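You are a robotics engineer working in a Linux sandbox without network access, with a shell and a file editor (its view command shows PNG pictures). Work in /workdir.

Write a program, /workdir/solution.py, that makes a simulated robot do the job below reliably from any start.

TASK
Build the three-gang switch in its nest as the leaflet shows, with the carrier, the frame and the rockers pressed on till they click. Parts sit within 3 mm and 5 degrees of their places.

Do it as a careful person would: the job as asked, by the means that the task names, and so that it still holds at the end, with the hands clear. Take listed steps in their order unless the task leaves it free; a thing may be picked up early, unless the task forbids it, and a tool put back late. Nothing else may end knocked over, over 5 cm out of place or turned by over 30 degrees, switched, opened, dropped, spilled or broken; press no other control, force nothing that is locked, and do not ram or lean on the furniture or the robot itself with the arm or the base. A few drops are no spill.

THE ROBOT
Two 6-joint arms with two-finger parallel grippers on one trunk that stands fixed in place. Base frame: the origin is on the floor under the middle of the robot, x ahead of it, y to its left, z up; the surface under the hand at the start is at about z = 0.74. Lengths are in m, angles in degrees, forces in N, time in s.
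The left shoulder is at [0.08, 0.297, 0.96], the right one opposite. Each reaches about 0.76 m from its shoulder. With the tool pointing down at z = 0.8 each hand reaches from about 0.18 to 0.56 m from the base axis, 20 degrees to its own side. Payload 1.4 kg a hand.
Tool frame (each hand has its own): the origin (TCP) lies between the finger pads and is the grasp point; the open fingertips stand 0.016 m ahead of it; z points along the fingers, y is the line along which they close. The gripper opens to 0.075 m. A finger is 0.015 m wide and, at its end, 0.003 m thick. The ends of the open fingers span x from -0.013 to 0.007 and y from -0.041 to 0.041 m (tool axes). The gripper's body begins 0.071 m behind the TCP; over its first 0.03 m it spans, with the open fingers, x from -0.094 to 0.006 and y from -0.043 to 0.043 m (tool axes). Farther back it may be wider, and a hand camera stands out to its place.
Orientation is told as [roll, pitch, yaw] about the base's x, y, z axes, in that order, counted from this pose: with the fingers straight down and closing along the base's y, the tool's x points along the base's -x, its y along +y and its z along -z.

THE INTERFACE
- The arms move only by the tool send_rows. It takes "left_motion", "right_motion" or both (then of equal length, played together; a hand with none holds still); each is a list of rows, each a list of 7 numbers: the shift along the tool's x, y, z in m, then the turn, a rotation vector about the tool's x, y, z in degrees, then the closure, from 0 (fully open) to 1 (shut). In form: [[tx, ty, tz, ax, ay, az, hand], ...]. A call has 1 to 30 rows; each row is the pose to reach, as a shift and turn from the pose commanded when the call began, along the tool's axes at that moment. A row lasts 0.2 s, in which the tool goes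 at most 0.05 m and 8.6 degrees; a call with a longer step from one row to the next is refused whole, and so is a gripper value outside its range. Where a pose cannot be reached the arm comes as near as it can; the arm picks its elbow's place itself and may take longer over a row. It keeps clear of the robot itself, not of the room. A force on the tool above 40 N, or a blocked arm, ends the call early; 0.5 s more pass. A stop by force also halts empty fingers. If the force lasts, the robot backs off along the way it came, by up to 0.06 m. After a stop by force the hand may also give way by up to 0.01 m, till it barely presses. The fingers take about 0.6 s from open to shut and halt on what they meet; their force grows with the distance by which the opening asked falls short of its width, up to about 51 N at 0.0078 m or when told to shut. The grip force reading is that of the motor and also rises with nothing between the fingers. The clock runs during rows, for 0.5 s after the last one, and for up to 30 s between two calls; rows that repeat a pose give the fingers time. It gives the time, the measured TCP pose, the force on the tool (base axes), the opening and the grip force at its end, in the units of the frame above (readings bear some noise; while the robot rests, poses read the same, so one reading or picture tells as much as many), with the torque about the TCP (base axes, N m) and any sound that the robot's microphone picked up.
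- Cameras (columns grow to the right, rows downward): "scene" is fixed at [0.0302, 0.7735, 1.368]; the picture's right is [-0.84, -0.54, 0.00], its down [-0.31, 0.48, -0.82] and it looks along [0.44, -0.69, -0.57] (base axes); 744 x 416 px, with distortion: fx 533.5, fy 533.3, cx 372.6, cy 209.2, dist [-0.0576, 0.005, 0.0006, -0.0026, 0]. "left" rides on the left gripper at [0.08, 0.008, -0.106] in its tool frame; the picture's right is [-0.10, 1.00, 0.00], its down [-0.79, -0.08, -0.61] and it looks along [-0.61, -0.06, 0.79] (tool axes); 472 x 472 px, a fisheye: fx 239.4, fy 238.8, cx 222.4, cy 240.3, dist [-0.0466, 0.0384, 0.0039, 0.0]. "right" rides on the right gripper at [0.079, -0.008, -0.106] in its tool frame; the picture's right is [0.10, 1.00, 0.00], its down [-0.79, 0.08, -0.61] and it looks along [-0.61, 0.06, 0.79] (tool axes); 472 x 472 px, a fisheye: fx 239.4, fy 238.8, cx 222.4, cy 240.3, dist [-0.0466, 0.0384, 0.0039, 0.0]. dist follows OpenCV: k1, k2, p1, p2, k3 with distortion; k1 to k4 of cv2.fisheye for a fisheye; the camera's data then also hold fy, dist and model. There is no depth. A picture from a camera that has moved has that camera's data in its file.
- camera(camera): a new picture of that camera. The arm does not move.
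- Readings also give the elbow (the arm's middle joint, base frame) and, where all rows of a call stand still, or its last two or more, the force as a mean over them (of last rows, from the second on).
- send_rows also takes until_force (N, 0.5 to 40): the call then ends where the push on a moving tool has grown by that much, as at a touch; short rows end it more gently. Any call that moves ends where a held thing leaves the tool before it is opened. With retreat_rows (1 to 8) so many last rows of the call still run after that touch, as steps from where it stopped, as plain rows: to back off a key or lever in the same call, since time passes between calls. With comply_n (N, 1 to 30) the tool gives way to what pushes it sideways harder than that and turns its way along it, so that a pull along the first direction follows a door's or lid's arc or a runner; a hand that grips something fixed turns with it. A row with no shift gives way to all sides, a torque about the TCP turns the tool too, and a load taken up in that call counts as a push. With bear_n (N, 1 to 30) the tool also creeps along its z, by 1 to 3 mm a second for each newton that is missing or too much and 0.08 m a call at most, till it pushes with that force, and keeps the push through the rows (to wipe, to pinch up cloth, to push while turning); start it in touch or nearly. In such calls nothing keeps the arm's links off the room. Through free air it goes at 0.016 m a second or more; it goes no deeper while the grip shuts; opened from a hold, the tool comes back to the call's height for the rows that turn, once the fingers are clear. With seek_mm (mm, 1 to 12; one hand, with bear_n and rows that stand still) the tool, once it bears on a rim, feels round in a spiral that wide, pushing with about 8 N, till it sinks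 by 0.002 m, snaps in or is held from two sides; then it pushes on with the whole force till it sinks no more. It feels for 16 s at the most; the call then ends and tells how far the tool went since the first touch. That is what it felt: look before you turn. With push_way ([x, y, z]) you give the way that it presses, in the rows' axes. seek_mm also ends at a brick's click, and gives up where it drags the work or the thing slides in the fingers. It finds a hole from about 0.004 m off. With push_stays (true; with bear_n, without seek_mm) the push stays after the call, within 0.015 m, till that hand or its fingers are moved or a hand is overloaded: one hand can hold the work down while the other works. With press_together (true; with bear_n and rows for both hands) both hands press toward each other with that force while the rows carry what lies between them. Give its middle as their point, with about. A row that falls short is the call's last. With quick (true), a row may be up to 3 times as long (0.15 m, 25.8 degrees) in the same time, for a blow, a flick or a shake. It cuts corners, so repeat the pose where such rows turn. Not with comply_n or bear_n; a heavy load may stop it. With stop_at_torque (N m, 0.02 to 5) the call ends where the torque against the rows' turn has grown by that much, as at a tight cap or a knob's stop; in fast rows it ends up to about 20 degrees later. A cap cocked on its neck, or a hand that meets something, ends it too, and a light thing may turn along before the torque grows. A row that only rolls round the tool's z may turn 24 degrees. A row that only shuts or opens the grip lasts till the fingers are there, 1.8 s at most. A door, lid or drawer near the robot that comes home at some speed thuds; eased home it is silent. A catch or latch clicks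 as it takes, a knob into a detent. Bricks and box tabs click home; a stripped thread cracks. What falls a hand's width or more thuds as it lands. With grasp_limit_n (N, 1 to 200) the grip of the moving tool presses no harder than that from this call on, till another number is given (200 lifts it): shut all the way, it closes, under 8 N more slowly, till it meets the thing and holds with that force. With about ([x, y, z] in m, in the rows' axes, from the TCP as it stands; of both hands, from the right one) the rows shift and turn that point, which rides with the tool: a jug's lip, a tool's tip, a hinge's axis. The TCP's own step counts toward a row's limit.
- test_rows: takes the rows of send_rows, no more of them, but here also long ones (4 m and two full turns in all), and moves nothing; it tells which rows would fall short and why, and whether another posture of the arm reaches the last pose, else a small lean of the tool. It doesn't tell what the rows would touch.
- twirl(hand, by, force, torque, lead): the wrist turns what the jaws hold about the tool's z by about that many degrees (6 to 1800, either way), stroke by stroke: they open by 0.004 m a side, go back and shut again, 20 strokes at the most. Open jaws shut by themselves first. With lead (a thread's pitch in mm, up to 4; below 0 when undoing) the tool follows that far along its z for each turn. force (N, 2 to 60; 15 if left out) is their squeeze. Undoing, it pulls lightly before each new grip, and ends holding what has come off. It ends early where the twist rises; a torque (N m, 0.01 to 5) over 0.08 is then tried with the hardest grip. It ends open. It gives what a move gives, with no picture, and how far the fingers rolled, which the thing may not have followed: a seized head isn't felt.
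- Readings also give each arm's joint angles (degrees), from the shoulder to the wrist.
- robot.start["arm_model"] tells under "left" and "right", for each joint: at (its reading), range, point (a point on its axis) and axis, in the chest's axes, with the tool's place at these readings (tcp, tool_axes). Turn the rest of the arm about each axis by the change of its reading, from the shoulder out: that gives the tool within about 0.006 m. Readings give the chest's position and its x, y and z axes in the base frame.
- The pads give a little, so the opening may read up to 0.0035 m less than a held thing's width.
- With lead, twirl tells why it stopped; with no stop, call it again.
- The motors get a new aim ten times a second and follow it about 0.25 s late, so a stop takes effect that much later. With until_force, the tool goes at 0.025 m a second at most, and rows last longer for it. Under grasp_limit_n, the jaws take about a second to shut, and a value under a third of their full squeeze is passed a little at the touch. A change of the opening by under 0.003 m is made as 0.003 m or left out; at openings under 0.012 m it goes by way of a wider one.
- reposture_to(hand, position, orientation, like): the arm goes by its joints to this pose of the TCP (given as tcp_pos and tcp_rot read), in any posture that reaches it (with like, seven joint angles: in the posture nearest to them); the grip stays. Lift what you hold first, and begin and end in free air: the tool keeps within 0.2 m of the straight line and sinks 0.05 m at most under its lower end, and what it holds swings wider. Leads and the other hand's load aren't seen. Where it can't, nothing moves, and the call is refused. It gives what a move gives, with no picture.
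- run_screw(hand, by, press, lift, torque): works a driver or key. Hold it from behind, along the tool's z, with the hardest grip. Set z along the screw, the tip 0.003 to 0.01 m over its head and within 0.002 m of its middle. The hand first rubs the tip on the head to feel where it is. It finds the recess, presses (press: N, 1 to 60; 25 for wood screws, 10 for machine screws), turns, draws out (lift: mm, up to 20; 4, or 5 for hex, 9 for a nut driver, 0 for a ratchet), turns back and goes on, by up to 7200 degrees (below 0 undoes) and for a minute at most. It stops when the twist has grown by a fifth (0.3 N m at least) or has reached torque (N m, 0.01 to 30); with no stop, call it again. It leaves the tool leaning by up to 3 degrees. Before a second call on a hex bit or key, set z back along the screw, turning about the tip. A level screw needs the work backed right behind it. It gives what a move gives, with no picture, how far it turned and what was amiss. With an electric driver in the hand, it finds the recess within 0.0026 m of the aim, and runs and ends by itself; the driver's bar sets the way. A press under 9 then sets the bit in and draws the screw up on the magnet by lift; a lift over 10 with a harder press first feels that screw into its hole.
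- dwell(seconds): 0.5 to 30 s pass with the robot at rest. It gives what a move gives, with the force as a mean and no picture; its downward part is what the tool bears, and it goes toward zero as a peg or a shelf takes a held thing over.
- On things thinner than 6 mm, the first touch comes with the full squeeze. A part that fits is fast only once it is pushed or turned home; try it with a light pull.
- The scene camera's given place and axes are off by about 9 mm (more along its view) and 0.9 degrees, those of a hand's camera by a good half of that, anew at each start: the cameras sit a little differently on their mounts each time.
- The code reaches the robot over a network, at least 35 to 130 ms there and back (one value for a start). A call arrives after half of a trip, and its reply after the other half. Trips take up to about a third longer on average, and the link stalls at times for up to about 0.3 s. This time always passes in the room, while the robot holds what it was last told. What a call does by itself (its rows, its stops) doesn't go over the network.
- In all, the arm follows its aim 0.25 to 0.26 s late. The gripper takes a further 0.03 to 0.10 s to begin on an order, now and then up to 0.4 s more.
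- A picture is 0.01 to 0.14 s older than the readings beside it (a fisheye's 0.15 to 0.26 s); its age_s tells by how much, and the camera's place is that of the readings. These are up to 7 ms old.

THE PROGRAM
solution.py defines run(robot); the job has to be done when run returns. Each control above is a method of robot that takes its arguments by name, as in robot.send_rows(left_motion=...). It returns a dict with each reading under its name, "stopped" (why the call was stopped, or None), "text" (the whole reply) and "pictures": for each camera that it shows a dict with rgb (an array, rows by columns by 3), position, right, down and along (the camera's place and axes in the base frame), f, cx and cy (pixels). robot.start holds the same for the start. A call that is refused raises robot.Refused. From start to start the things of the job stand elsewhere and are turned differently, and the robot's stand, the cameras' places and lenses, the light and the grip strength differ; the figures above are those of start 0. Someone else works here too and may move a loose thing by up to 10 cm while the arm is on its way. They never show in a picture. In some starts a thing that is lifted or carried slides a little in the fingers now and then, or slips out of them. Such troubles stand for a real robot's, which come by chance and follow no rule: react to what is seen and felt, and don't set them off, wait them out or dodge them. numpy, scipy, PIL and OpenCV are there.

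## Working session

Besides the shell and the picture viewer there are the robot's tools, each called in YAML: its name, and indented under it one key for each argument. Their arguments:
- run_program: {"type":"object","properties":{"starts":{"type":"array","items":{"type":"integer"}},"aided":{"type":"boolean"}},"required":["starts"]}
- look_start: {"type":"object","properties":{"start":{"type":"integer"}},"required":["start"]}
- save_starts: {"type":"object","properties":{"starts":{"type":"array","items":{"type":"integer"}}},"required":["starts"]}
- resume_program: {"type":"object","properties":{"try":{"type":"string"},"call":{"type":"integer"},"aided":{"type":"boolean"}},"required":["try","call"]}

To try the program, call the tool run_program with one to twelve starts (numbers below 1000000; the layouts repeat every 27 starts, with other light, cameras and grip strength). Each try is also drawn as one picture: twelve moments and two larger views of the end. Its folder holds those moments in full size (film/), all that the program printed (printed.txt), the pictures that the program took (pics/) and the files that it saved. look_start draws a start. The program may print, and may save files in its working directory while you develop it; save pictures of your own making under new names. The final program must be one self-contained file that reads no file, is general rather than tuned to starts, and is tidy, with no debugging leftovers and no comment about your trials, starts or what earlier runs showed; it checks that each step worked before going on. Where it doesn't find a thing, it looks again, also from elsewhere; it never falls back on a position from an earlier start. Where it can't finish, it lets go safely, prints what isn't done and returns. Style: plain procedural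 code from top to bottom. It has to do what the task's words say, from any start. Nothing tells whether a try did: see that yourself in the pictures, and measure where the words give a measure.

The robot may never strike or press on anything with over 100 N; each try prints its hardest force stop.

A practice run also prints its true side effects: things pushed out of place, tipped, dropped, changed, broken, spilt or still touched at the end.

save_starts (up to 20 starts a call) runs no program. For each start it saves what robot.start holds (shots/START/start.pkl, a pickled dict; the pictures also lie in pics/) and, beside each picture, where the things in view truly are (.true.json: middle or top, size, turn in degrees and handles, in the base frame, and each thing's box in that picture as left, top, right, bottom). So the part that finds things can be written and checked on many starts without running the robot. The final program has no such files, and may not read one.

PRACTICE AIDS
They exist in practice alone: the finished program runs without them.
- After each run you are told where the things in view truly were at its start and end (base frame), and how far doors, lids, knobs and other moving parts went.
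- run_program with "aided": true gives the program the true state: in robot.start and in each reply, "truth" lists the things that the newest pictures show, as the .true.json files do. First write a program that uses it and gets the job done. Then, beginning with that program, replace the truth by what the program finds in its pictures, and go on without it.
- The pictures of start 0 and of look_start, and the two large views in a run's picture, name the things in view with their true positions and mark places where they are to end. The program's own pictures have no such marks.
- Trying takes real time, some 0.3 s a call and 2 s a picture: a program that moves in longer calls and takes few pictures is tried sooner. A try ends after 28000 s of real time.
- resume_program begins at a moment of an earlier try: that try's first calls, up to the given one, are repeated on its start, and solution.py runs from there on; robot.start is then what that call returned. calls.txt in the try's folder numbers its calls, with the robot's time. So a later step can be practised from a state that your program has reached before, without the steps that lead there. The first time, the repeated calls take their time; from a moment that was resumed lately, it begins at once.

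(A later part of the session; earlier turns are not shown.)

```bash
cd /workdir; cat lib2.py
```

```text
from lib1 import *
from scipy.spatial import ConvexHull

# ---------------------------------------------------------------- the parts
# Each in its own frame: the origin under its middle, the axes as the nest's when it is built in.


def ring(low, high, length, depth, inner_length, inner_depth):
    return ([(0, s * (depth + inner_depth) / 4, low, high, length, (depth - inner_depth) / 2) for s in (-1, 1)]
            + [(s * (length + inner_length) / 4, 0, low, high, (length - inner_length) / 2, inner_depth) for s in (-1, 1)])


GANGS = (-PITCH, 0, PITCH)
FLIPS = (np.eye(4), turn("z", 180))
# Screw heads, rivets and wire holes, which tell how a part lies: the middle, the way it faces and the radius.
DOTS = {
    "bar": [((x, 0, 18.1), (0, 0, 1), 3.1) for x in GANGS] + [((x, s * 4.6, 6), (0, s, 0), 2.3) for x in GANGS for s in (-1, 1)],
    "contact": [((0, s * 8, 3.4), (0, 0, 1), 1.95) for s in (-1, 1)],
    "terminal": [((0, 0, 18.1), (0, 0, 1), 3.2)] + [((0, s * 5.1, 6), (0, s, 0), 2.3) for s in (-1, 1)],
}


def around(middle, way, radius, count=10):
    """Points on a circle that faces up or along y."""
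    angles = np.arange(count)[:, None] * 2 * np.pi / count
    return middle + radius * (np.cos(angles) * [1, 0, 0] + np.sin(angles) * np.cross(way, (1, 0, 0)))


def dot_edges(kind):
    rims = [around(middle, way, 1.05 * radius) for middle, way, radius in DOTS[kind]]
    return [(rim[k - 1], rim[k], 0) for rim in rims for k in range(len(rim))]


MODELS = {
    "bar": solid([([(x, 0, 1.6, 18, 12, 9) for x in GANGS] + [(0, 0, 1.6, 17.3, 60, 2.1)], 0.2)], dot_edges("bar")),
    "contact": solid([([(0, 0, 2, 3.3, 12, 20.6)] + [(s * 5.25, 0, 3.3, 18, 1.5, 13) for s in (-1, 1)], 0)],
                     dot_edges("contact"), 1),
    "terminal": solid([([(0, 0, 1.5, 18, 14, 10)], 0.4)], dot_edges("terminal"), 1),
    "lamp": solid([([(0, 0, 0, 12.5, 8, 14)], 0.3), ([(0, 0, 12.5, 17.8, 7.1, 12.8)], 1.6)], (), 1),
    "carrier": solid([(ring(13, 18, 109, 57, 79.75, 16.25) + [(s * 15, 0, 13, 18, 10.25, 16.25) for s in (-1, 1)]
                       + ring(0, 13, 109, 57, 104.6, 52.6), 0.3)], (), 2),
    "toggle": solid([([(0, 0, 17.4, 26, 23.8, 19.7)], 1.1), ([(0, 0, 12, 17.4, 19, 15)], 0.3), ([(0, 0, 0, 12, 4, 4)], 1.1)]),
    "frame": solid([(ring(3.4, 9, 118, 71.7, 91, 45.8), 1.2), (ring(0, 3.4, 113, 61, 109.5, 57.5), 0)], (), 2),
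    "rocker": solid([([(0, 0, 6, 12, 28.7, 44)], 1.3),
                     ([(0, s * 21, 0.2, 6, 28.4, 2) for s in (-1, 1)] + ring(0, 6, 28, 25, 24.4, 20.4), 0)],
                    rectangle(0, 0, 12.1, 12, 2.5), 1.5),
    "holder": solid([([(0, 0, 0, 22, 140, 44)], 0)], [edge for x in (-48, 0, 48) for edge in rectangle(x, 0, 22.1, 20.5, 16.5)], 3),
    "rest": solid([([(s * 52, 0, 0, 14, 12, 76) for s in (-1, 1)] + [(0, 0, 0, 4, 92, 20)], 0)], (), 3),
}
HULLS = {kind: spans([(0, 0, 0, *model.boxes.max((0, 1))[[2, 0, 1]] * [1, 2, 2] / MM)]) for kind, model in MODELS.items()}
HULLS.update({kind: MODELS[kind].boxes for kind in ("carrier", "toggle", "frame", "rest")},
             contact=spans([(0, 0, 0, 3.3, 12, 20.6), (0, 0, 0, 18, 12, 13)]))
NEST_BOXES = spans([HOUSING_BOX, (0, 0, -24, -13, 150, 92), (0, 0, -14, -6.6, 125, 30), (0, 0, -14, -6.6, 90, 73)])
# Colours as stretches in (redness, blueness, lightness).
BRASS = [((0.06, -0.3, 0.5), (0.13, -0.65, 0.3)), ((0.13, -0.65, 0.3), (0.08, -1.35, -0.3)), ((0.05, -0.5, -0.2), (0, -1.1, -0.8))]
BROWN = [((0.2, -0.1, 0.1), (0.42, -0.3, -0.3)), ((0.42, -0.3, -0.3), (0.4, -0.5, -1.3))]
COLOURS = {
    "bar": BRASS, "terminal": BRASS, "holder": BROWN, "rest": BROWN,
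    "contact": [((0.25, -0.2, 0.4), (0.55, -0.45, 0)), ((0.55, -0.45, 0), (1.0, -0.8, -1.1)), ((0.3, -0.3, -0.2), (0.42, -0.55, -0.9))],
    "lamp": [((0.4, -0.7, 0.4), (0.58, -1.4, -0.1)), ((0.4, -0.85, -0.4), (0.6, -1.6, -0.6))],
    "carrier": [((0, -0.13, 1), (0, -0.16, 0.1))],
    "toggle": [((-0.04, 0.02, -0.15), (-0.04, 0.02, -1.4))],
    "frame": [((0.11, -0.42, 0.7), (0.13, -0.6, -0.1))],
    "rocker": [((-0.03, 0, 1.1), (-0.04, 0, 0.3))],
}


def corners(boxes):
    return np.stack([np.stack([boxes[:, a, 0], boxes[:, b, 1], boxes[:, c, 2]], -1)
                     for a, b, c in itertools.product((0, 1), repeat=3)], 1)


def size_of(kind):
    return MODELS[kind].boxes.max((0, 1)) * [2, 2, 1]


def outer_box(kind):
    return np.array([[MODELS[kind].boxes.min((0, 1)), MODELS[kind].boxes.max((0, 1))]])


def middle_of(kind):
    return size_of(kind) * [0, 0, 0.5]


def centre_of(kind, T):
    return apply(T, middle_of(kind))


def likeness(kind, rgb):
    """How well each colour suits the part."""
    colours, best = np.stack(chroma(rgb), -1) / np.float32([0.08, 0.1, 0.3]), np.inf
    for a, b in np.float32(COLOURS[kind]) / np.float32([0.08, 0.1, 0.3]):
        share = np.clip((colours - a) @ (b - a) / ((b - a) @ (b - a)), 0, 1)
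        best = np.minimum(best, ((colours - a - share[..., None] * (b - a)) ** 2).sum(-1))
    return 1 / (1 + (best / 2.2) ** 2)


def above(values, limit, blur):
    return 0.5 + 0.5 * np.tanh((values - limit) / blur)


def not_mat(rgb):
    red, _, light = chroma(rgb)
    return above(red, 0.15 * np.clip(light, -0.35, 0.5) - 0.2, 0.04)


def brassy(rgb):
    red, blue, _ = chroma(rgb)
    return above(-blue, 0.42, 0.1) * above(red, -0.15, 0.05)


def covered_in(pic):
    if "covered" not in pic:
        pic["covered"] = hand_mask(pic)
    return pic["covered"]


def on_level(pic, pixels, level):
    way, eye = rays(pic, np.asarray(pixels, float)) @ pic["pose"][:3, :3].T, pic["pose"][:3, 3]
    return eye + way * ((level - eye[2]) / np.minimum(way[..., 2], -0.02))[..., None]


def patch_around(pic, at, half, count):
    """An undistorted cut-out that looks straight at a point, and its camera's pose."""
    eye = pic["pose"][:3, 3]
    z = (at - eye) / norm(at - eye)
    x = np.cross(pic["pose"][:3, 1], z)
    view = pose(np.column_stack([x / norm(x), np.cross(z, x) / norm(x), z]), eye)
    focal = count / 2 / half * norm(at - eye)
    u, v = np.meshgrid(*[(np.arange(count) - (count - 1) / 2) / focal] * 2)
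    pixels = project(pic, apply(inv(pic["pose"]) @ view, np.dstack([u, v, np.ones_like(u)])))
    rgb = cv2.remap(balanced(pic), pixels.astype(np.float32), None, cv2.INTER_LINEAR)
    return SimpleNamespace(view=view, focal=focal, count=count, rgb=rgb,
                           valid=in_view(pic, pixels) & ~lookup(covered_in(pic), pixels))


def shadow(patch, T, boxes):
    """The pixels of the cut-out that the boxes at the pose T cover."""
    points = apply(inv(patch.view) @ T, corners(boxes))
    pixels = points[..., :2] / np.maximum(points[..., 2:], 0.01) * patch.focal + (patch.count - 1) / 2
    mask = np.zeros((patch.count * 2,) * 2, np.uint8)
    for box in pixels:
        cv2.fillConvexPoly(mask, cv2.convexHull(np.rint(box * 16 + 4).astype(np.int32)), 255, cv2.LINE_8, 3)
    return cv2.resize(mask, None, fx=0.5, fy=0.5, interpolation=cv2.INTER_AREA).astype(np.float32) / 255


def overlaps(patch, kind, T, slide):
    """How well the part's shape covers its colour, for each shift by up to slide pixels."""
    if not hasattr(patch, "maps"):
        thing, light = not_mat(patch.rgb) * patch.valid, chroma(patch.rgb)[2]
        dark = above(np.median(np.append(light[patch.valid & (thing < 0.2)], -0.2)) - light, 0.6, 0.12) * patch.valid
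        own = thing * likeness(kind, patch.rgb)
        if kind == "toggle":
            own = np.maximum(np.maximum(own, dark), thing * brassy(patch.rgb))
        thing = np.maximum(thing, dark)
        patch.maps = [np.float32(m) for m in (0.6 * own + 0.4 * thing - (patch.valid - thing) + 0.6 * ~patch.valid, own)]
    inner = slice(slide, patch.count - slide)
    shape = shadow(patch, T, MODELS[kind].boxes)[inner, inner]
    rim = cv2.dilate(shape, np.ones((9, 9))) - shape
    return (cv2.matchTemplate(patch.maps[0], shape, cv2.TM_CCORR)
            - cv2.matchTemplate(patch.maps[1], rim, cv2.TM_CCORR)) / (shape.sum() + 1)


def slid_to_fit(patch, kind, T, slide):
    """How well the part's shape fits the cut-out at best when it is slid on the level, and that pose."""
    scores, centre, eye = overlaps(patch, kind, T, slide), centre_of(kind, T), patch.view[:3, 3]
    v, u = np.unravel_index(scores.argmax(), scores.shape)
    sight = apply(inv(patch.view), centre)
    way = patch.view[:3, :3] @ (sight / sight[2] * patch.focal + [u - slide, v - slide, 0])
    return float(scores.max()), shift(*eye + way * (centre[2] - eye[2]) / min(way[2], -1e-3) - centre) @ T


def shape_guesses(pic, kind, at, rest, off):
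    """Poses near the point at which the part's shape fits the picture, the best first."""
    radius, middle = norm(size_of(kind)) / 2, apply(rest, middle_of(kind))
    patch, slide = patch_around(pic, at, 1.15 * radius + off, 96), int(48 * off / (1.15 * radius + off))
    centre = on_level(pic, project(pic, apply(inv(pic["pose"]), at)), TABLE + middle[2])
    return sorted((slid_to_fit(patch, kind, shift(*centre) @ turn("z", yaw) @ shift(*-middle) @ rest, slide)
                   for yaw in np.arange(0, 180 if abs(rest[2, 2]) > 0.99 else 360, 6 if radius > 0.03 else 12)),
                  key=lambda guess: -guess[0])


LYING, PROPPED = (0.3, 0.3, 6, 4, 4, 0.3), (8, 8, 6, 4, 4, 6)


def fit_part(pics, kind, T, spread=LYING, reaches=(3, 2.5, 2, 1.5, 1, 1)):
    """Fit a part near the pose T; spread counts about and along the room's axes."""
    level = shift(*centre_of(kind, T))
    return fit_edges([(pic, pic["pose"], MODELS[kind], covered_in(pic)) for pic in pics], level, spread, reaches, inv(level) @ T)


def shape_score(pic, kind, T):
    patch = patch_around(pic, centre_of(kind, T), 0.575 * norm(size_of(kind)) + 0.008, 96)
    return float(overlaps(patch, kind, T, 0)[0, 0])


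def colours_at(pic, T, points, boxes):
    """The colours of those points of a body at T that are in plain view."""
    pixels = project(pic, apply(inv(pic["pose"]) @ T, points))
    seen = in_view(pic, pixels) & ~lookup(covered_in(pic), pixels) & ~hidden(points, (inv(T) @ pic["pose"])[:3, 3], boxes)
    return lookup(balanced(pic), pixels[seen])


def dots_score(pic, kind, T):
    """Above 0 if the part's dots show where they should, below if they do not."""
    scores = []
    for middle, way, radius in DOTS.get(kind, ()):
        sight = (inv(T) @ pic["pose"])[:3, 3] - np.array(middle) * MM
        dot, rim = (colours_at(pic, T, around(middle, way, share * radius) * MM, MODELS[kind].boxes) for share in (0.45, 1.35))
        if sight @ way > 0.3 * norm(sight) and min(len(dot), len(rim)) > 5:
            contrast = np.median(np.stack(chroma(dot), -1), 0) - np.median(np.stack(chroma(rim), -1), 0)
            scores.append(min(norm(contrast / [0.3, 0.3, 0.9]), 1) - 0.5)
    return np.mean(scores or 0)


def pin_score(pic, T):
    """Above 0 if a toggle's brass pin shows where it should, below if it does not."""
    patch, boxes = patch_around(pic, centre_of("toggle", T), 0.024, 64), MODELS["toggle"].boxes
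    pin = shadow(patch, T, boxes[2:]) * (1 - shadow(patch, T, boxes[:2]) * ((inv(T) @ pic["pose"])[2, 3] > 0.012)) * patch.valid
    brass = brassy(patch.rgb) * patch.valid * cv2.dilate(shadow(patch, T, boxes), np.ones((19, 19)))
    return (2 * (pin * brass).sum() + 8) / (pin.sum() + brass.sum() + 16) - 0.5


def refit(pic, kind, T, spread=LYING, height_doubt=0.0, off=0.008):
    """A part's pose in a picture, from one that may be off by so much, and a score from 0 to 1 for the fit.

    height_doubt tells how far the camera's height may be off, in shares of the doubt about the part's place.
    """
    centre, radius = centre_of(kind, T), norm(size_of(kind)) / 2
    patch, slide = patch_around(pic, centre, 1.15 * radius + off, 96), int(48 * off / (1.15 * radius + off))
    T = slid_to_fit(patch, kind, T, slide)[1]
    sight, doubts = centre_of(kind, T) - pic["pose"][:3, 3], np.array([1, 1, height_doubt + 1e-6]) ** 2
    T = shift(*-sight * ((centre_of(kind, T) - centre) / doubts @ sight) / (sight / doubts @ sight)) @ T
    T, edges = fit_part([pic], kind, T, spread, (3, 2.5, 2, 1.5, 1, 1) if spread is LYING else (8, 8, 6, 6, 4, 4, 3, 3, 2, 1.5, 1, 1))
    return T, (shape_score(pic, kind, T) + edges) / 2 + 0.2 * (pin_score(pic, T) if kind == "toggle" else dots_score(pic, kind, T))


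def locate(pics, kind, at, rest, off, spread=LYING):
    """The part near a point, lying in the given way, with its score."""
    best, tried = SimpleNamespace(kind=kind, pose=shift(*at[:2], TABLE), score=0.0), []
    for guessed, T in shape_guesses(pics[0], kind, at, rest, off):
        if len(tried) == 4 or (tried and guessed < tried[0][0] - 0.15):
            break
        if all(min(angle(T @ flip, U) for flip in FLIPS) > 20 for _, U in tried):
            tried.append((guessed, T))
            T, score = refit(pics[0], kind, T, spread)
            score = np.mean([score] + [refit(pic, kind, T, spread)[1] for pic in pics[1:]])
            if score > best.score:
                best.pose, best.score = T, score
    return best


@functools.cache
def rests_of(kind):
    """The ways in which the part can lie on a level surface, the upright one first."""
    boxes = HULLS[kind]
    points, volumes = corners(boxes).reshape(-1, 3), np.prod(boxes[:, 1] - boxes[:, 0], axis=1)
    weight, hull, rests = volumes @ boxes.mean(1) / volumes.sum(), ConvexHull(points), [np.eye(4)]
    for plane in hull.equations:
        down = plane[:3] * (1 if plane[0] + plane[1] > 0 else [-1, -1, 1])
        foot = weight - plane[:3] * (plane[:3] @ weight + plane[3])
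        stable = (hull.equations[:, :3] @ foot + hull.equations[:, 3]).max() < 1e-6
        if stable and all(rest[2, :3] @ down > -0.98 for rest in rests):
            axis = np.cross(down, (0, 0, -1)) + [1e-9, 0, 0]
            T = twist(np.r_[axis / norm(axis) * np.arccos(np.clip(-down[2], -1, 1)), 0, 0, 0])
            if -plane[3] - plane[:3] @ weight < 0.015 or not rests:
                rests.append(shift(z=-apply(T, points)[:, 2].min()) @ T)
    return rests


def rest_of(part):
    """How the part lies, whichever way it is turned."""
    return max(rests_of(part.kind), key=lambda rest: max(rest[2, :3] @ (part.pose @ flip)[2, :3] for flip in FLIPS))


def recognise(pics, kind, at, off, upright, likely=None):
    """The part near a point. Unless it is known to stand upright, all ways of lying are tried, the likely one favoured."""
    rests = rests_of(kind)[:1] if upright else rests_of(kind)
    found = [locate(pics, kind, at, rest, off) for rest in rests]
    merits = [part.score + 0.04 * (rest is likely) for part, rest in zip(found, rests)]
    note("rests", r1(merits, 2)) if len(merits) > 1 and len(pics) > 1 else None
    if kind == "frame" and max(merits) < 0.85:
        found += [locate(pics, kind, at, shift(z=height), off, PROPPED) for height in (0, 0.01)]
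        merits += [part.score - 0.04 for part in found[-2:]]
    best = found[np.argmax(merits)]
    best.upright = upright
    return best


# ---------------------------------------------------------------- surveying the table

FIXTURES = ("holder", "rest")
COUNTS = dict(holder=1, carrier=1, frame=1, rest=1, rocker=3, bar=1, toggle=3, contact=3, terminal=3, lamp=1)


def view_worth(pic, places):
    """Near and steep views are the best."""
    way = places - pic["pose"][:3, 3]
    return way[..., 2] ** 4 / (way ** 2).sum(-1) ** 4


def best_views(pics, at, radius):
    ring = at + radius * np.array([(0, 0, 0), (1, 0, 0), (-1, 0, 0), (0, 1, 0), (0, -1, 0)])

    def worth(pic):
        pixels = project(pic, apply(inv(pic["pose"]), ring))
        return view_worth(pic, at) * np.mean(in_view(pic, pixels) & ~lookup(covered_in(pic), pixels)) ** 12

    return sorted(pics, key=worth, reverse=True)


def footprint(places, T, boxes, margin):
    mask = np.zeros(places.shape[:2], np.uint8)
    for box in apply(T, corners(boxes + [[-margin], [margin]])):
        cv2.fillConvexPoly(mask, cv2.convexHull(np.rint((box[:, :2] - places[0, 0, :2]) / 0.002).astype(np.int32)), 1)
    return mask > 0


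def spots_of(evidence, places, kind):
    """The places with most of a part's colour."""
    side = int(norm(size_of(kind)[:2]) / 0.002 * 0.8) | 1
    amount, spots = cv2.GaussianBlur(cv2.blur(evidence, (side, side)), (0, 0), side / 5), []
    while len(spots) < COUNTS[kind] + 4 and amount.max() > 0.04:
        v, u = np.unravel_index(amount.argmax(), amount.shape)
        spots.append(places[v, u])
        cv2.circle(amount, (int(u), int(v)), side, 0, -1)
    return spots


def room_on_mat(things, places):
    """For each place, how far it is from the mat's edge and from large things that stand on it."""
    green = cv2.morphologyEx(np.uint8(things < 0.3), cv2.MORPH_OPEN, np.ones((9, 9)))
    mat = np.zeros_like(green)
    cv2.fillConvexPoly(mat, cv2.convexHull(max(cv2.findContours(green, cv2.RETR_EXTERNAL, cv2.CHAIN_APPROX_SIMPLE)[0],
                                               key=cv2.contourArea)), 1)
    large = cv2.morphologyEx(np.uint8(things > 0.5), cv2.MORPH_OPEN, np.ones((39, 39))) > 0
    mat[large & ~footprint(places, S.nest, NEST_BOXES, 0.05) | (places[..., 0] > 0.82)] = 0
    return cv2.distanceTransform(np.pad(mat, 1), cv2.DIST_L2, 3)[1:-1, 1:-1] * 0.002


def mosaic(pics):
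    """The table from above, put together from the best views: colours, their worth and their places."""
    total, weight = 0, 1e-9
    for pic in pics:
        rgb, valid, places = from_above(pic, TABLE + 0.012)
        worth = valid * view_worth(pic, places)
        total, weight = total + rgb * worth[..., None], weight + worth
    return np.float32(total / weight[..., None]), weight, places


def survey(pics, untouched=False):
    """Find all loose parts and the fixtures in pictures of the whole table."""
    views, weights, (places, _) = zip(*(mosaic([pic for pic in pics if pic["hand"] == hand]) for hand in HANDS))
    darks = [above(-chroma(rgb)[2], 0.6, 0.1) for rgb in views]
    things = [np.float32(np.maximum(not_mat(rgb), dark) * (weight > 0.3 * np.maximum(*weights)))
              for rgb, dark, weight in zip(views, darks, weights)]
    S.places, S.room = places, room_on_mat(np.where(weights[0] > weights[1], *things), places)
    free, found = (S.room > 0.005) & ~footprint(places, S.nest, NEST_BOXES, 0.003), []
    for kinds in (("holder", "carrier", "frame"), ("rest", "rocker", "bar"), ("toggle", "contact", "terminal", "lamp")):
        offers = []
        for kind in (kind for kind in kinds if missing(kind, found)):
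            radius = norm(size_of(kind)[:2]) / 2
            evidences = [free * thing * np.maximum(likeness(kind, rgb), dark * (kind == "toggle"))
                         for thing, dark, rgb in zip(things, darks, views)]
            evidence = np.maximum(*evidences)
            for at in spots_of(evidence, places, kind):
                near = norm(places - at, axis=2) < radius
                shares = {hand: own[near].sum() for hand, own in zip(HANDS, evidences)}
                showing = [pic for pic in pics if shares[pic["hand"]] > 0.7 * max(shares.values())]
                upright = kind in FIXTURES or untouched or any(
                    old.kind == kind and old.upright and norm((old.pose[:3, 3] - at)[:2]) < 0.015 + radius / 2 for old in S.loose)
                part = recognise(best_views(showing, at, radius)[:1], kind, at, 0.016 + radius / 8, upright)
                mask = footprint(places, part.pose, HULLS[kind], 0)
                offers.append((part.score + 0.4 * evidence[mask].sum() / (mask.sum() + 1), part))
                note("offer", kind, r1(at[:2], 3), "%.2f %.2f" % (part.score, offers[-1][0]))
        for merit, part in sorted(offers, key=lambda offer: -offer[0]):
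            taken = any(inside(apply(inv(other.pose), centre_of(part.kind, part.pose)), outer_box(other.kind), 0.014)
                        for other in found if other.kind not in ("frame", "rest") and part.kind != "rest")
            if missing(part.kind, found) and merit > 0.55 and not taken:
                free[footprint(places, part.pose, HULLS[part.kind], 0.003)] = False
                found.append(part)
    found.sort(key=lambda part: -min(norm(part.pose[:3, 3] - arm_base(hand)) for hand in HANDS))
    S.loose = [part for part in found if part.kind not in FIXTURES]
    S.fixtures = [part for part in found if part.kind in FIXTURES]


def missing(kind, parts):
    return COUNTS[kind] - sum(part.kind == kind for part in parts) - sum(built == kind for built, _ in S.built)
```

```bash
cd /workdir; cat lib3.py lib5.py
```

```text
from lib2 import *

# ---------------------------------------------------------------- where the parts go
# seats: in the nest's frame. depth: how far a part sinks once it meets its rim. lead: the outline that meets
# the rim, and its height on the part. press: for a part that clicks, the fingers' opening to press it. All in mm.

FITS = {
    "bar": dict(seats=[(0, 17.95, -10)], depth=9.5, lead=(72, 9, 0.5)),
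    "contact": dict(seats=[(x, 0.4, -10) for x in GANGS], depth=9.5, lead=(12, 20.4, 0.5)),
    "terminal": dict(seats=[(x, -17.35, -10) for x in GANGS], depth=9.5, lead=(14, 10, 0.5)),
    "lamp": dict(seats=[(44.45, 0.25, -10)], depth=9.5, lead=(8, 14, 0.5)),
    "carrier": dict(seats=[(0, 0, -4)], depth=4, lead=(104.6, 52.6, 0), press=35),
    "toggle": dict(seats=[(x, 0, -4) for x in GANGS], depth=5.8, lead=(19, 15, 12)),
    "frame": dict(seats=[(0, 0, 10.2)], depth=3.8, lead=(109.5, 57.5, 0), press=56),
    "rocker": dict(seats=[(x, 0, 15.8) for x in GANGS], depth=6.2, lead=(24.4, 20.4, 0), press=14),
}
# Where a part may be gripped: a box of it, and the axes along which the fingers may close on that.
HOLDS = {
    "bar": [((0, 0, 1.6, 18, 12, 9), "yz"), ((0, 0, 1.6, 18, 72, 9), "x")] + [((x, 0, 1.6, 18, 12, 9), "y") for x in (-30, 30)],
    "contact": [((0, 0, 2, 18, 12, 13), "xy")],
    "terminal": [((0, 0, 1.5, 18, 14, 10), "xy")],
    "lamp": [((0, 0, 0.5, 16.5, 8, 14), "xy")],
    "carrier": [((0, 0, 0, 18, 109, 57), "y")],
    "toggle": [((0, 0, 17.4, 26, 24, 20), "xy")],
    "frame": [((0, 0, 3.4, 9, 118, 71.7), "y")] + [((0, y, 3.4, 9, 91, 12.95), "y") for y in (-29.375, 29.375)]
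    + [((x, 0, 3.4, 9, 13.5, 45.8), "x") for x in (-52.25, 52.25)],
    "rocker": [((0, 0, 6, 12, 28.7, 44), "x"), ((0, 0, 0, 12, 29, 44), "y")],
}
# Openings into which the fingertips may hook.
HOOKS = {"carrier": [(x, 0, 12) for x in (-PITCH, PITCH)], "frame": [(x, y, 3.5) for x in (-33, 33) for y in (-10, 10)]}
LARGE = ("carrier", "frame")
UNFIT = {("contact", "y"): 4, ("bar", "x"): 2, ("bar", "z"): np.inf}
TIP, LOWER_TIP = np.array([0, 0, 0.016]), np.array([0.007, 0, 0.016])


def seat_of(kind, number):
    return shift(*np.array(FITS[kind]["seats"][number]) * MM)


# ---------------------------------------------------------------- room for the hand

@functools.cache
def hand_points():
    """Points all over the shut hand, how they move as it opens, and the room that each should keep."""
    z, share, outside, side = np.meshgrid(np.r_[16:-4:-2.5, -4:-63:-6], np.linspace(0, 1, 5), (0, 1), (-1, 1))
    back, thick = np.interp(-z, [-16, 6, 51], [-8, -26, -97]), np.interp(-z, [-16, 6, 45], [3, 6.5, 22])
    fingers = np.stack([7 + share * (back - 7), side * outside * (thick + share * (3 - thick)), z], -1).reshape(-1, 3)
    body = list(itertools.product((-97, -45, 7), (-43, 0, 43), (-60, -100)))
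    points = np.vstack([fingers * MM, np.array(body) * MM, CAMERA_BOX])
    ways = np.zeros_like(points)
    ways[:side.size, 1] = side.ravel() / 2
    return points, ways, np.clip(0.06 * (TIP[2] - points[:, 2]) - 0.5 * MM, 0, 2.5 * MM)


def clearance(poses, gaps, things):
    """For each tool pose, the least distance of the hand from the things, each a pose and its boxes."""
    points, ways, keep = hand_points()
    points = (points + ways * np.reshape(gaps, (-1, 1, 1))) @ poses[:, :3, :3].swapaxes(1, 2) + poses[:, None, :3, 3]
    distance = np.full(points.shape[:2], 0.02)
    low = np.nonzero(points[..., 2] < TABLE + 0.07)
    for T, boxes in things:
        local = apply(inv(T), points[low])
        near = ((local > boxes.min((0, 1)) - 0.01) & (local < boxes.max((0, 1)) + 0.01)).all(1)
        at, local = (low[0][near], low[1][near]), local[near, None]
        distance[at] = np.minimum(distance[at], np.maximum(boxes[:, 0] - local, local - boxes[:, 1]).max(2).min(1))
    return (distance - keep).min(1)


def headroom(poses, gaps):
    """For each tool pose, the height of the hand's lowest point above the table."""
    points = np.vstack([np.array([(7, 3, 16), (-8, 3, 16), (-99, 24, -49)]) * MM, CAMERA_BOX])
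    points[:, 1] = np.abs(points[:, 1])
    up = poses[..., 2, :3] * [1, 0, 1] - np.abs(poses[..., 2, :3]) * [0, 1, 0]
    return (up @ points.T).min(-1) + up[..., 1] * gaps / 2 + poses[..., 2, 3] - TABLE


def assembly(nest):
    return [(nest, NEST_BOXES)] + [(nest @ seat_of(kind, number), HULLS[kind]) for kind, number in S.built]


def without(parts, part):
    return [other for other in parts if other is not part]


def obstacles(part=None):
    return assembly(S.nest) + [(other.pose, HULLS[other.kind]) for other in without(S.loose + S.fixtures, part)]


def strain(hand, poses):
    """How awkward the tool poses are for the arm; endless where it does not reach."""
    q, spare = inverse(hand, poses)
    margin = np.degrees(np.minimum(q - JOINT_LOW, JOINT_HIGH - q)).min(-1)
    room = body_room(poses)
    cost = 4 * MM / np.maximum(spare - 3 * MM, MM) + 3 / (np.abs(margin) + 2) + 4 * np.maximum(0, 1 - room / 0.018)
    return np.where((spare > 5 * MM) & (margin > 0) & (room > -5 * MM), cost, np.inf)


def tilt_of(poses):
    return np.degrees(np.arctan2(-poses[..., 2, 0], -poses[..., 2, 2]))


# ---------------------------------------------------------------- grips

@functools.cache
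def grips_of(kind):
    """Tool poses in the part's frame, the widths that they grip, how poor a hold each gives, and how unfit for seating it is."""
    tools = np.array([aimed((0, 0, 0), 0, pitch) @ shift(*-TIP) for pitch in range(-177, 180, 3)])
    found = []
    for box, axes in HOLDS[kind]:
        low, high = spans([box])[0]
        for axis, flip in itertools.product(axes, FLIPS):
            face = shift(*(low + high) / 2) @ {"x": turn("z", 90), "y": np.eye(4), "z": turn("x", 90)}[axis] @ flip
            long, wide, tall = np.abs(face[:3, :3].T @ (high - low))
            spots = np.mgrid[(MM - long) / 2:long / 2:MM, 0:1, (MM - tall) / 2:tall / 2:MM].reshape(3, -1).T
            along = np.linspace(-1, 1, 7 + 2 * int(long / 0.025)) * (long / 2 + 2 * MM)
            for u, v in itertools.product(along, np.arange(tall / 2 - 1.5 * MM, -tall / 2 - 4 * MM, -1.5 * MM)):
                x, _, behind = np.moveaxis((spots - (u, 0, v)) @ tools[:, :3, :3] * [1, 1, -1], -1, 0)
                touched = (behind > 0) & (behind < 0.025) & (x < 7 * MM) & (x > -7 * MM - 0.8 * behind)
                area = touched.sum(1) + 1e-9
                deep, middle = (touched * behind).sum(1) / area, apply(face, touched @ spots / area[:, None])
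                cost = (45 / np.minimum(area, 110) + 2.5 * MM / np.clip(deep, MM, 4 * MM) + deep / 0.02
                        + norm(middle[:, :2], axis=1) / 0.03 + 4 * (wide > OPEN - 0.01))
                unfit = UNFIT.get((kind, axis), 0) + (middle[:, :2] @ face[:2, 0] / 0.01) ** 2
                good = (area > 22) & (deep > 1.5 * MM)
                found.append((face @ shift(u, 0, v) @ tools[good], np.full(good.sum(), wide), cost[good], unfit[good]))
    poses, widths, costs, unfit = (np.concatenate(column) for column in zip(*found))
    return SimpleNamespace(poses=poses, widths=widths, costs=costs, unfit=unfit)


def tightness(room):
    return np.where(room > 0.5 * MM, (1.5 * MM / np.maximum(room, 0.5 * MM)) ** 2, np.inf)


def cheapest(costs, extra):
    """The least cost, with what extra adds to it for some indices, and its index."""
    order, best = np.argsort(costs), (np.inf, None)
    for first in range(0, min(np.isfinite(costs).sum(), 6000), 150):
        batch = order[first:first + 150]
        if costs[batch[0]] + 0.1 > best[0]:
            break
        totals = costs[batch] + extra(batch)
        best = min(best, (totals.min(), batch[totals.argmin()]), key=lambda found: found[0])
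    return best


def opening(widths, skew=0):
    return np.minimum(widths + 0.011 + 0.03 * abs(np.sin(np.radians(skew))), OPEN)


def lying_costs(kind, T):
    """For each grip, how near the hand comes to the table with the part at T."""
    grips = grips_of(kind)
    return tightness(headroom(T @ grips.poses, opening(grips.widths)))


def skewed(part, skew):
    """The part's pose once fingers that close askew have turned it."""
    centre = centre_of(part.kind, part.pose)
    return shift(*centre) @ turn("z", skew) @ shift(*-centre) @ part.pose


def taking(hand, part, skew=0):
    """The costs of all grips on a loose part: those quickly known, and a function for the rest."""
    grips, T = grips_of(part.kind), skewed(part, skew)
    tools, things = T @ grips.poses, obstacles(part) + [(part.pose, HULLS[part.kind])]

    def extra(some):
        gaps = opening(grips.widths[some], skew)
        room = np.minimum(clearance(tools[some], gaps, things), clearance(shift(z=0.012) @ tools[some], gaps, things))
        shut, low = (clearance(shift(z=z) @ tools[some], grips.widths[some] + 0.004, [(T, HULLS[part.kind])]) for z in (0, -5 * MM))
        return tightness(room) + np.where(shut > 0, np.maximum(0, -low / MM), np.inf)

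    steep = np.maximum(0, np.abs(tilt_of(tools) - 10) - 25) / 25
    straddles = norm((tools[:, :3, 3] + tools[:, :3, 2] * 0.012 - centre_of(part.kind, T))[:, :2], axis=1) * abs(skew) < 0.25
    level = np.where((np.abs(tools[:, 2, 1]) < 0.5) & straddles, 0, np.inf)
    failed = sum(1.5 * ((grips.poses[:, :3, :3] * plan_grip[:3, :3]).sum((1, 2)) > 2.93)
                 for plan_hand, kind, plan_grip in S.failed if (plan_hand, kind) == (hand, part.kind))
    return grips.costs + lying_costs(part.kind, T) + strain(hand, tools) + steep + level + failed + abs(skew) / 10, extra


def seating(hand, kind, seat):
    """The same for putting the part on its seat."""
    grips = grips_of(kind)
    tools = seat @ shift(z=0.35 * FITS[kind]["depth"] * MM) @ grips.poses
    things = obstacles()
    costs = 2 * strain(hand, tools) + ((tilt_of(tools) - 12) / 17) ** 2 + tightness(headroom(tools, grips.widths))
    return costs + grips.unfit, lambda some: tightness(np.minimum(clearance(tools[some], grips.widths[some] - 0.002, things),
                                                                  clearance(tools[some], grips.widths[some] + 0.005, things)))


# ---------------------------------------------------------------- plans
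# A plan names a part, a hand and its way: to the "seat", to a place on the "mat", there "off" the nest, or a "drag" nearer.

NO_PLAN = SimpleNamespace(cost=np.inf)
SKEWS = (0, 12, -12, 24, -24, 36, -36)


def better(*plans):
    return min(plans, key=lambda plan: plan.cost)


def direct_plan(part, number):
    """The best way to put the part on its seat with one grip."""
    best = NO_PLAN
    for skew, hand in itertools.product(SKEWS, HANDS):
        if best.cost < 3 + abs(skew) / 10:
            break
        first, first_extra = taking(hand, part, skew)
        for flip in FLIPS if first.min() < best.cost else ():
            seat = seat_of(part.kind, number) @ flip
            then, then_extra = seating(hand, part.kind, S.nest @ seat)
            cost, grip = cheapest(np.where(first + then < best.cost, first + then, np.inf),
                                  lambda some: first_extra(some) + then_extra(some))
            best = better(best, SimpleNamespace(cost=cost, part=part, hand=hand, grip=grip, skew=skew, seat=seat, way="seat"))
    return best


def last_grips(kind, number, rest):
    """For each hand, the best grip for the seat among those that the part allows when it lies like this."""
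    found, grips = [], grips_of(kind)
    level = np.where(np.abs((rest @ grips.poses)[:, 2, 1]) < 0.5, 0, np.inf)
    for hand in HANDS:
        options = []
        for flip in FLIPS:
            costs, extra = seating(hand, kind, S.nest @ seat_of(kind, number) @ flip)
            options.append(cheapest(costs + grips.costs + level + lying_costs(kind, shift(z=TABLE) @ rest), extra))
        found.append((*min(options, key=lambda option: option[0]), hand))
    return [option for option in found if np.isfinite(option[0])]


def free_places(part, rest):
    """Poses on free mat, and what each costs for its lack of room and its distance from the nest."""
    spots, room = S.places[::10, ::10].reshape(-1, 3) * [1, 1, 0] + [0, 0, TABLE], S.room[::10, ::10].ravel()
    for T, boxes in obstacles(part):
        local = apply(inv(T), spots + [0, 0, 0.01])[:, None]
        room = np.minimum(room, norm(np.maximum(0, np.maximum(boxes[:, 0] - local, local - boxes[:, 1])), axis=2).min(1))
    room = room - norm(size_of(part.kind)) / 2
    good = (room > 0.015) & (spots[:, 0] > 0.3) & (spots[:, 0] < 0.6) & (np.abs(spots[:, 1]) < 0.48)
    centred = shift(*-centre_of(part.kind, rest)[:2]) @ rest
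    places = np.tile([turn("z", yaw) @ centred for yaw in range(0, 360, 15)], (good.sum(), 1, 1))
    places[:, :3, 3] += np.repeat(spots[good], 24, axis=0)
    return places, np.repeat(0.02 / np.minimum(room, 0.05)[good] + norm(spots - S.nest[:3, 3], axis=1)[good], 24)


def place_for(part, rest, users):
    """The cheapest free place at which all these hands and grips can be used: its cost and pose."""
    places, costs = free_places(part, rest)
    grips, things = grips_of(part.kind), obstacles(part)
    for hand, grip in users:
        costs = costs + strain(hand, places @ grips.poses[grip]) + 0.004 / np.maximum(inverse(hand, places @ grips.poses[grip])[1], MM)
    cost, index = cheapest(costs, lambda some: sum(
        tightness(clearance(places[some] @ grips.poses[grip], opening(grips.widths[grip]), things) / 4) for _, grip in users))
    return cost, None if index is None else places[index]


def staging_plan(part, number, way="mat"):
    """The best way to lay the part down so that a good grip for its seat becomes possible."""
    best, kind, now = NO_PLAN, part.kind, rest_of(part)
    choices = []
    for index, rest in enumerate(rests_of(kind)):
        if rest[2, 2] > now[2, 2] + 0.1 or rest is now:
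            wobbly = 9 * (kind == "toggle" and index == 0) + 3 * (rest is not now)
            lasts = last_grips(kind, number, rest) or [(15 - 5 * rest[2, 2], None, None)] * (rest is not now or way == "off")
            choices += [(cost + wobbly, rest @ flip, grip, hand) for cost, grip, hand in lasts for flip in FLIPS[:1 + (index > 0)]]
    for skew, hand in itertools.product(SKEWS, HANDS):
        first, first_extra = taking(hand, part, skew)
        for last_cost, rest, last_grip, last_hand in choices:
            level = np.where(np.abs((rest @ grips_of(kind).poses)[:, 2, 1]) < 0.5, 0, np.inf)
            costs = first + level + lying_costs(kind, shift(z=TABLE) @ rest) / 2 + last_cost
            cost, grip = cheapest(np.where(costs + 1.3 < best.cost, costs, np.inf), first_extra)
            if cost + 1.3 < best.cost:
                users = [(hand, grip)] + [(last_hand, last_grip)] * (last_hand is not None)
                more, place = place_for(part, rest, users)
                best = better(best, SimpleNamespace(cost=cost + more, part=part, hand=hand, grip=grip, skew=skew, place=place, way=way))
    return best


def dragged(T, hook, pull):
    """The poses through which a flat part slides when a point of it is pulled along."""
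    poses = [T]
    for _ in range(7):
        at = apply(poses[-1], hook)
        lever = (at - poses[-1][:3, 3])[:2]
        spin = (lever[0] * pull[1] - lever[1] * pull[0]) / 7 / (0.04 ** 2 + lever @ lever)
        poses.append(shift(*at + pull / 7) @ turn("z", np.degrees(spin)) @ shift(*-at) @ poses[-1])
    return poses


def drag_plan(part, number):
    """The best way to pull a far part nearer with the fingertips in one of its openings."""
    best, things, hand = NO_PLAN, obstacles(part), min(HANDS, key=lambda hand: norm(part.pose[:3, 3] - arm_base(hand)))
    rim = MODELS[part.kind].points[::5]
    for hook, veer in itertools.product(np.array(HOOKS.get(part.kind, ())) * MM, range(-60, 61, 15)):
        out = apply(part.pose, hook) - arm_base(hand)
        heading = np.degrees(np.arctan2(out[1], out[0]))
        tools = np.array([aimed(apply(part.pose, hook), heading, tilt) @ shift(*-LOWER_TIP) for tilt in range(20, 58, 3)])
        costs = strain(hand, tools) + tightness(headroom(tools, 0)) + tightness(clearance(tools, 0, things)) + tilt_of(tools) / 50
        pull = apply(turn("z", heading + veer), [-0.075, 0, 0])
        path = dragged(part.pose, hook, pull)
        swept = np.vstack([apply(T, rim) for T in path[1:]])
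        cost = costs.min() + abs(veer) / 120 + sum(0.7 * inside(apply(inv(T), swept), boxes, margin).any()
                                                       for T, boxes in things for margin in (0, 0.004, 0.01))
        if norm(out[:2]) > 0.52 and part.pose[2, 2] > 0.998:
            best = better(best, SimpleNamespace(cost=cost, part=part, hand=hand, tool=inv(part.pose) @ tools[costs.argmin()],
                                                pull=pull, place=path[-1], way="drag"))
    if np.isfinite(best.cost):
        now, part.pose = part.pose, best.place
        best.cost, part.pose = best.cost + min(direct_plan(part, number).cost, 8), now
    return best


def plan_for(part, number):
    direct = direct_plan(part, number)
    if direct.cost < 6:
        return direct
    detour = better(drag_plan(part, number), staging_plan(part, number))
    return detour if detour.cost + 2.5 * S.detours < direct.cost else direct
from lib4 import *

# ---------------------------------------------------------------- the job


def search():
    """Look over the whole table again, each time from other places."""
    pics, S.searches = [], S.searches + 1
    for hand in HANDS:
        use(hand)
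        pics += overview(hand, (0, 0.045, -0.045)[S.searches % 3] * SIDE[hand])
    survey(pics)
    note("SURVEY", [(kind, missing(kind, S.loose + S.fixtures)) for kind in COUNTS if missing(kind, S.loose + S.fixtures)])


def next_plan(kind, number):
    """A plan for a part of this kind that the hand which is to take it has just seen."""
    for part in [part for part in S.loose if part.kind == kind]:
        hand = hand_for(part.pose[:3, 3])
        for _ in HANDS:
            if not still_there(hand, part):
                S.loose = without(S.loose, part)
                return NO_PLAN
            plan = plan_for(part, number)
            if np.isinf(plan.cost) or plan.hand == hand:
                break
            hand = plan.hand
        if np.isfinite(plan.cost):
            return plan
    return NO_PLAN


def set_aside(hand):
    """Lay the held part on a free place, or else where it came from."""
    part, grips = SimpleNamespace(kind=S.held.kind), grips_of(S.held.kind)
    grip = np.abs(grips.poses - inv(S.held.pose)).sum((1, 2)).argmin()
    cost, place = place_for(part, np.eye(4), [(hand, grip)])
    lay_down(hand, place if np.isfinite(cost) else S.held.taken_from)


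def note_failure(plan):
    S.failed.append((plan.hand, plan.part.kind, grips_of(plan.part.kind).poses[plan.grip]))


def clear_nest(kind, number):
    """Bring a part that has gone astray on the nest back to the mat. Returns whether the nest is clear."""
    for _ in range(5):
        part = astray(kind)
        if part is None:
            return True
        plan = staging_plan(part, number, "off")
        note("PLAN", kind, number, show_plan(plan))
        if np.isinf(plan.cost):
            continue
        if take(plan):
            lay_down(plan.hand, plan.place)
        else:
            note_failure(plan)
    return astray(kind) is None


def make_fast(kind, number, clicks):
    """Check a part that has left the hand on its seat, and press it home if it needs that. Returns whether it is home."""
    for force in (32, 44, 0) if "press" in FITS[kind] else (8, 0):
        height, views = height_over_seat(kind, number)
        note("RESULT", kind, number, "%.1f" % (height / MM), S.clicks - clicks)
        if "press" not in FITS[kind]:
            home = height < 2 * MM
        elif S.clicks > clicks:
            home = height < 0.9 * MM or np.isinf(height) or not force
        else:
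            home = height < 0.6 * MM and not force
        if home:
            S.in_order = views
        if home or not force or np.isinf(height):
            return home
        press_home(kind, number, force)


def build_in(kind, number):
    """Bring a part of this kind onto its seat. Returns whether it sits there."""
    S.failed, S.detours = [], 0
    for _ in range(14):
        if missing(kind, S.loose) and not clear_nest(kind, number):
            break
        if missing(kind, S.loose):
            search()
        plan, clicks = next_plan(kind, number), S.clicks
        note("PLAN", kind, number, show_plan(plan))
        if np.isinf(plan.cost):
            continue
        S.detours += plan.way != "seat"
        if plan.way == "drag":
            drag(plan)
        elif not take(plan):
            note_failure(plan)
        elif plan.way == "mat":
            lay_down(plan.hand, plan.place)
        else:
            checkpoint(f"held {kind}{number}")
            if put_on(plan.hand, plan.seat):
                let_go(plan.hand, S.nest @ plan.seat @ inv(S.held.pose))
            if holding(plan.hand):
                set_aside(plan.hand)
            elif make_fast(kind, number, clicks):
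                return True
            note_failure(plan)
    return False


def press_again():
    """If a catch was heard to let go, press the parts that click till it has taken again."""
    catches = [(kind, number) for kind, number in S.built if "press" in FITS[kind]]
    for kind, number in reversed(catches):
        if S.clicks < len(catches) and (kind != "carrier" or len(catches) == 1):
            press_home(kind, number, 32)


def build():
    for kind in FITS:
        for number in (0, 2, 1)[:COUNTS[kind]]:
            if (kind, number) not in S.built:
                if not build_in(kind, number):
                    return
                S.built.append((kind, number))
                press_again()
                checkpoint(f"done {kind}{number}")


def run(robot):
    start_up(robot)
    pics = get_ready()
    if pics:
        survey(pics, untouched=True)
        S.in_order = nest_views(HANDS[0])
        checkpoint("ready")
        build()
    for hand in HANDS:
        park(hand, OPEN)
    left = [f"{kind} {number + 1}" for kind in FITS for number in range(COUNTS[kind]) if (kind, number) not in S.built]
    print("Not built in: " + ", ".join(left) if left else "The switch is built.")
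```

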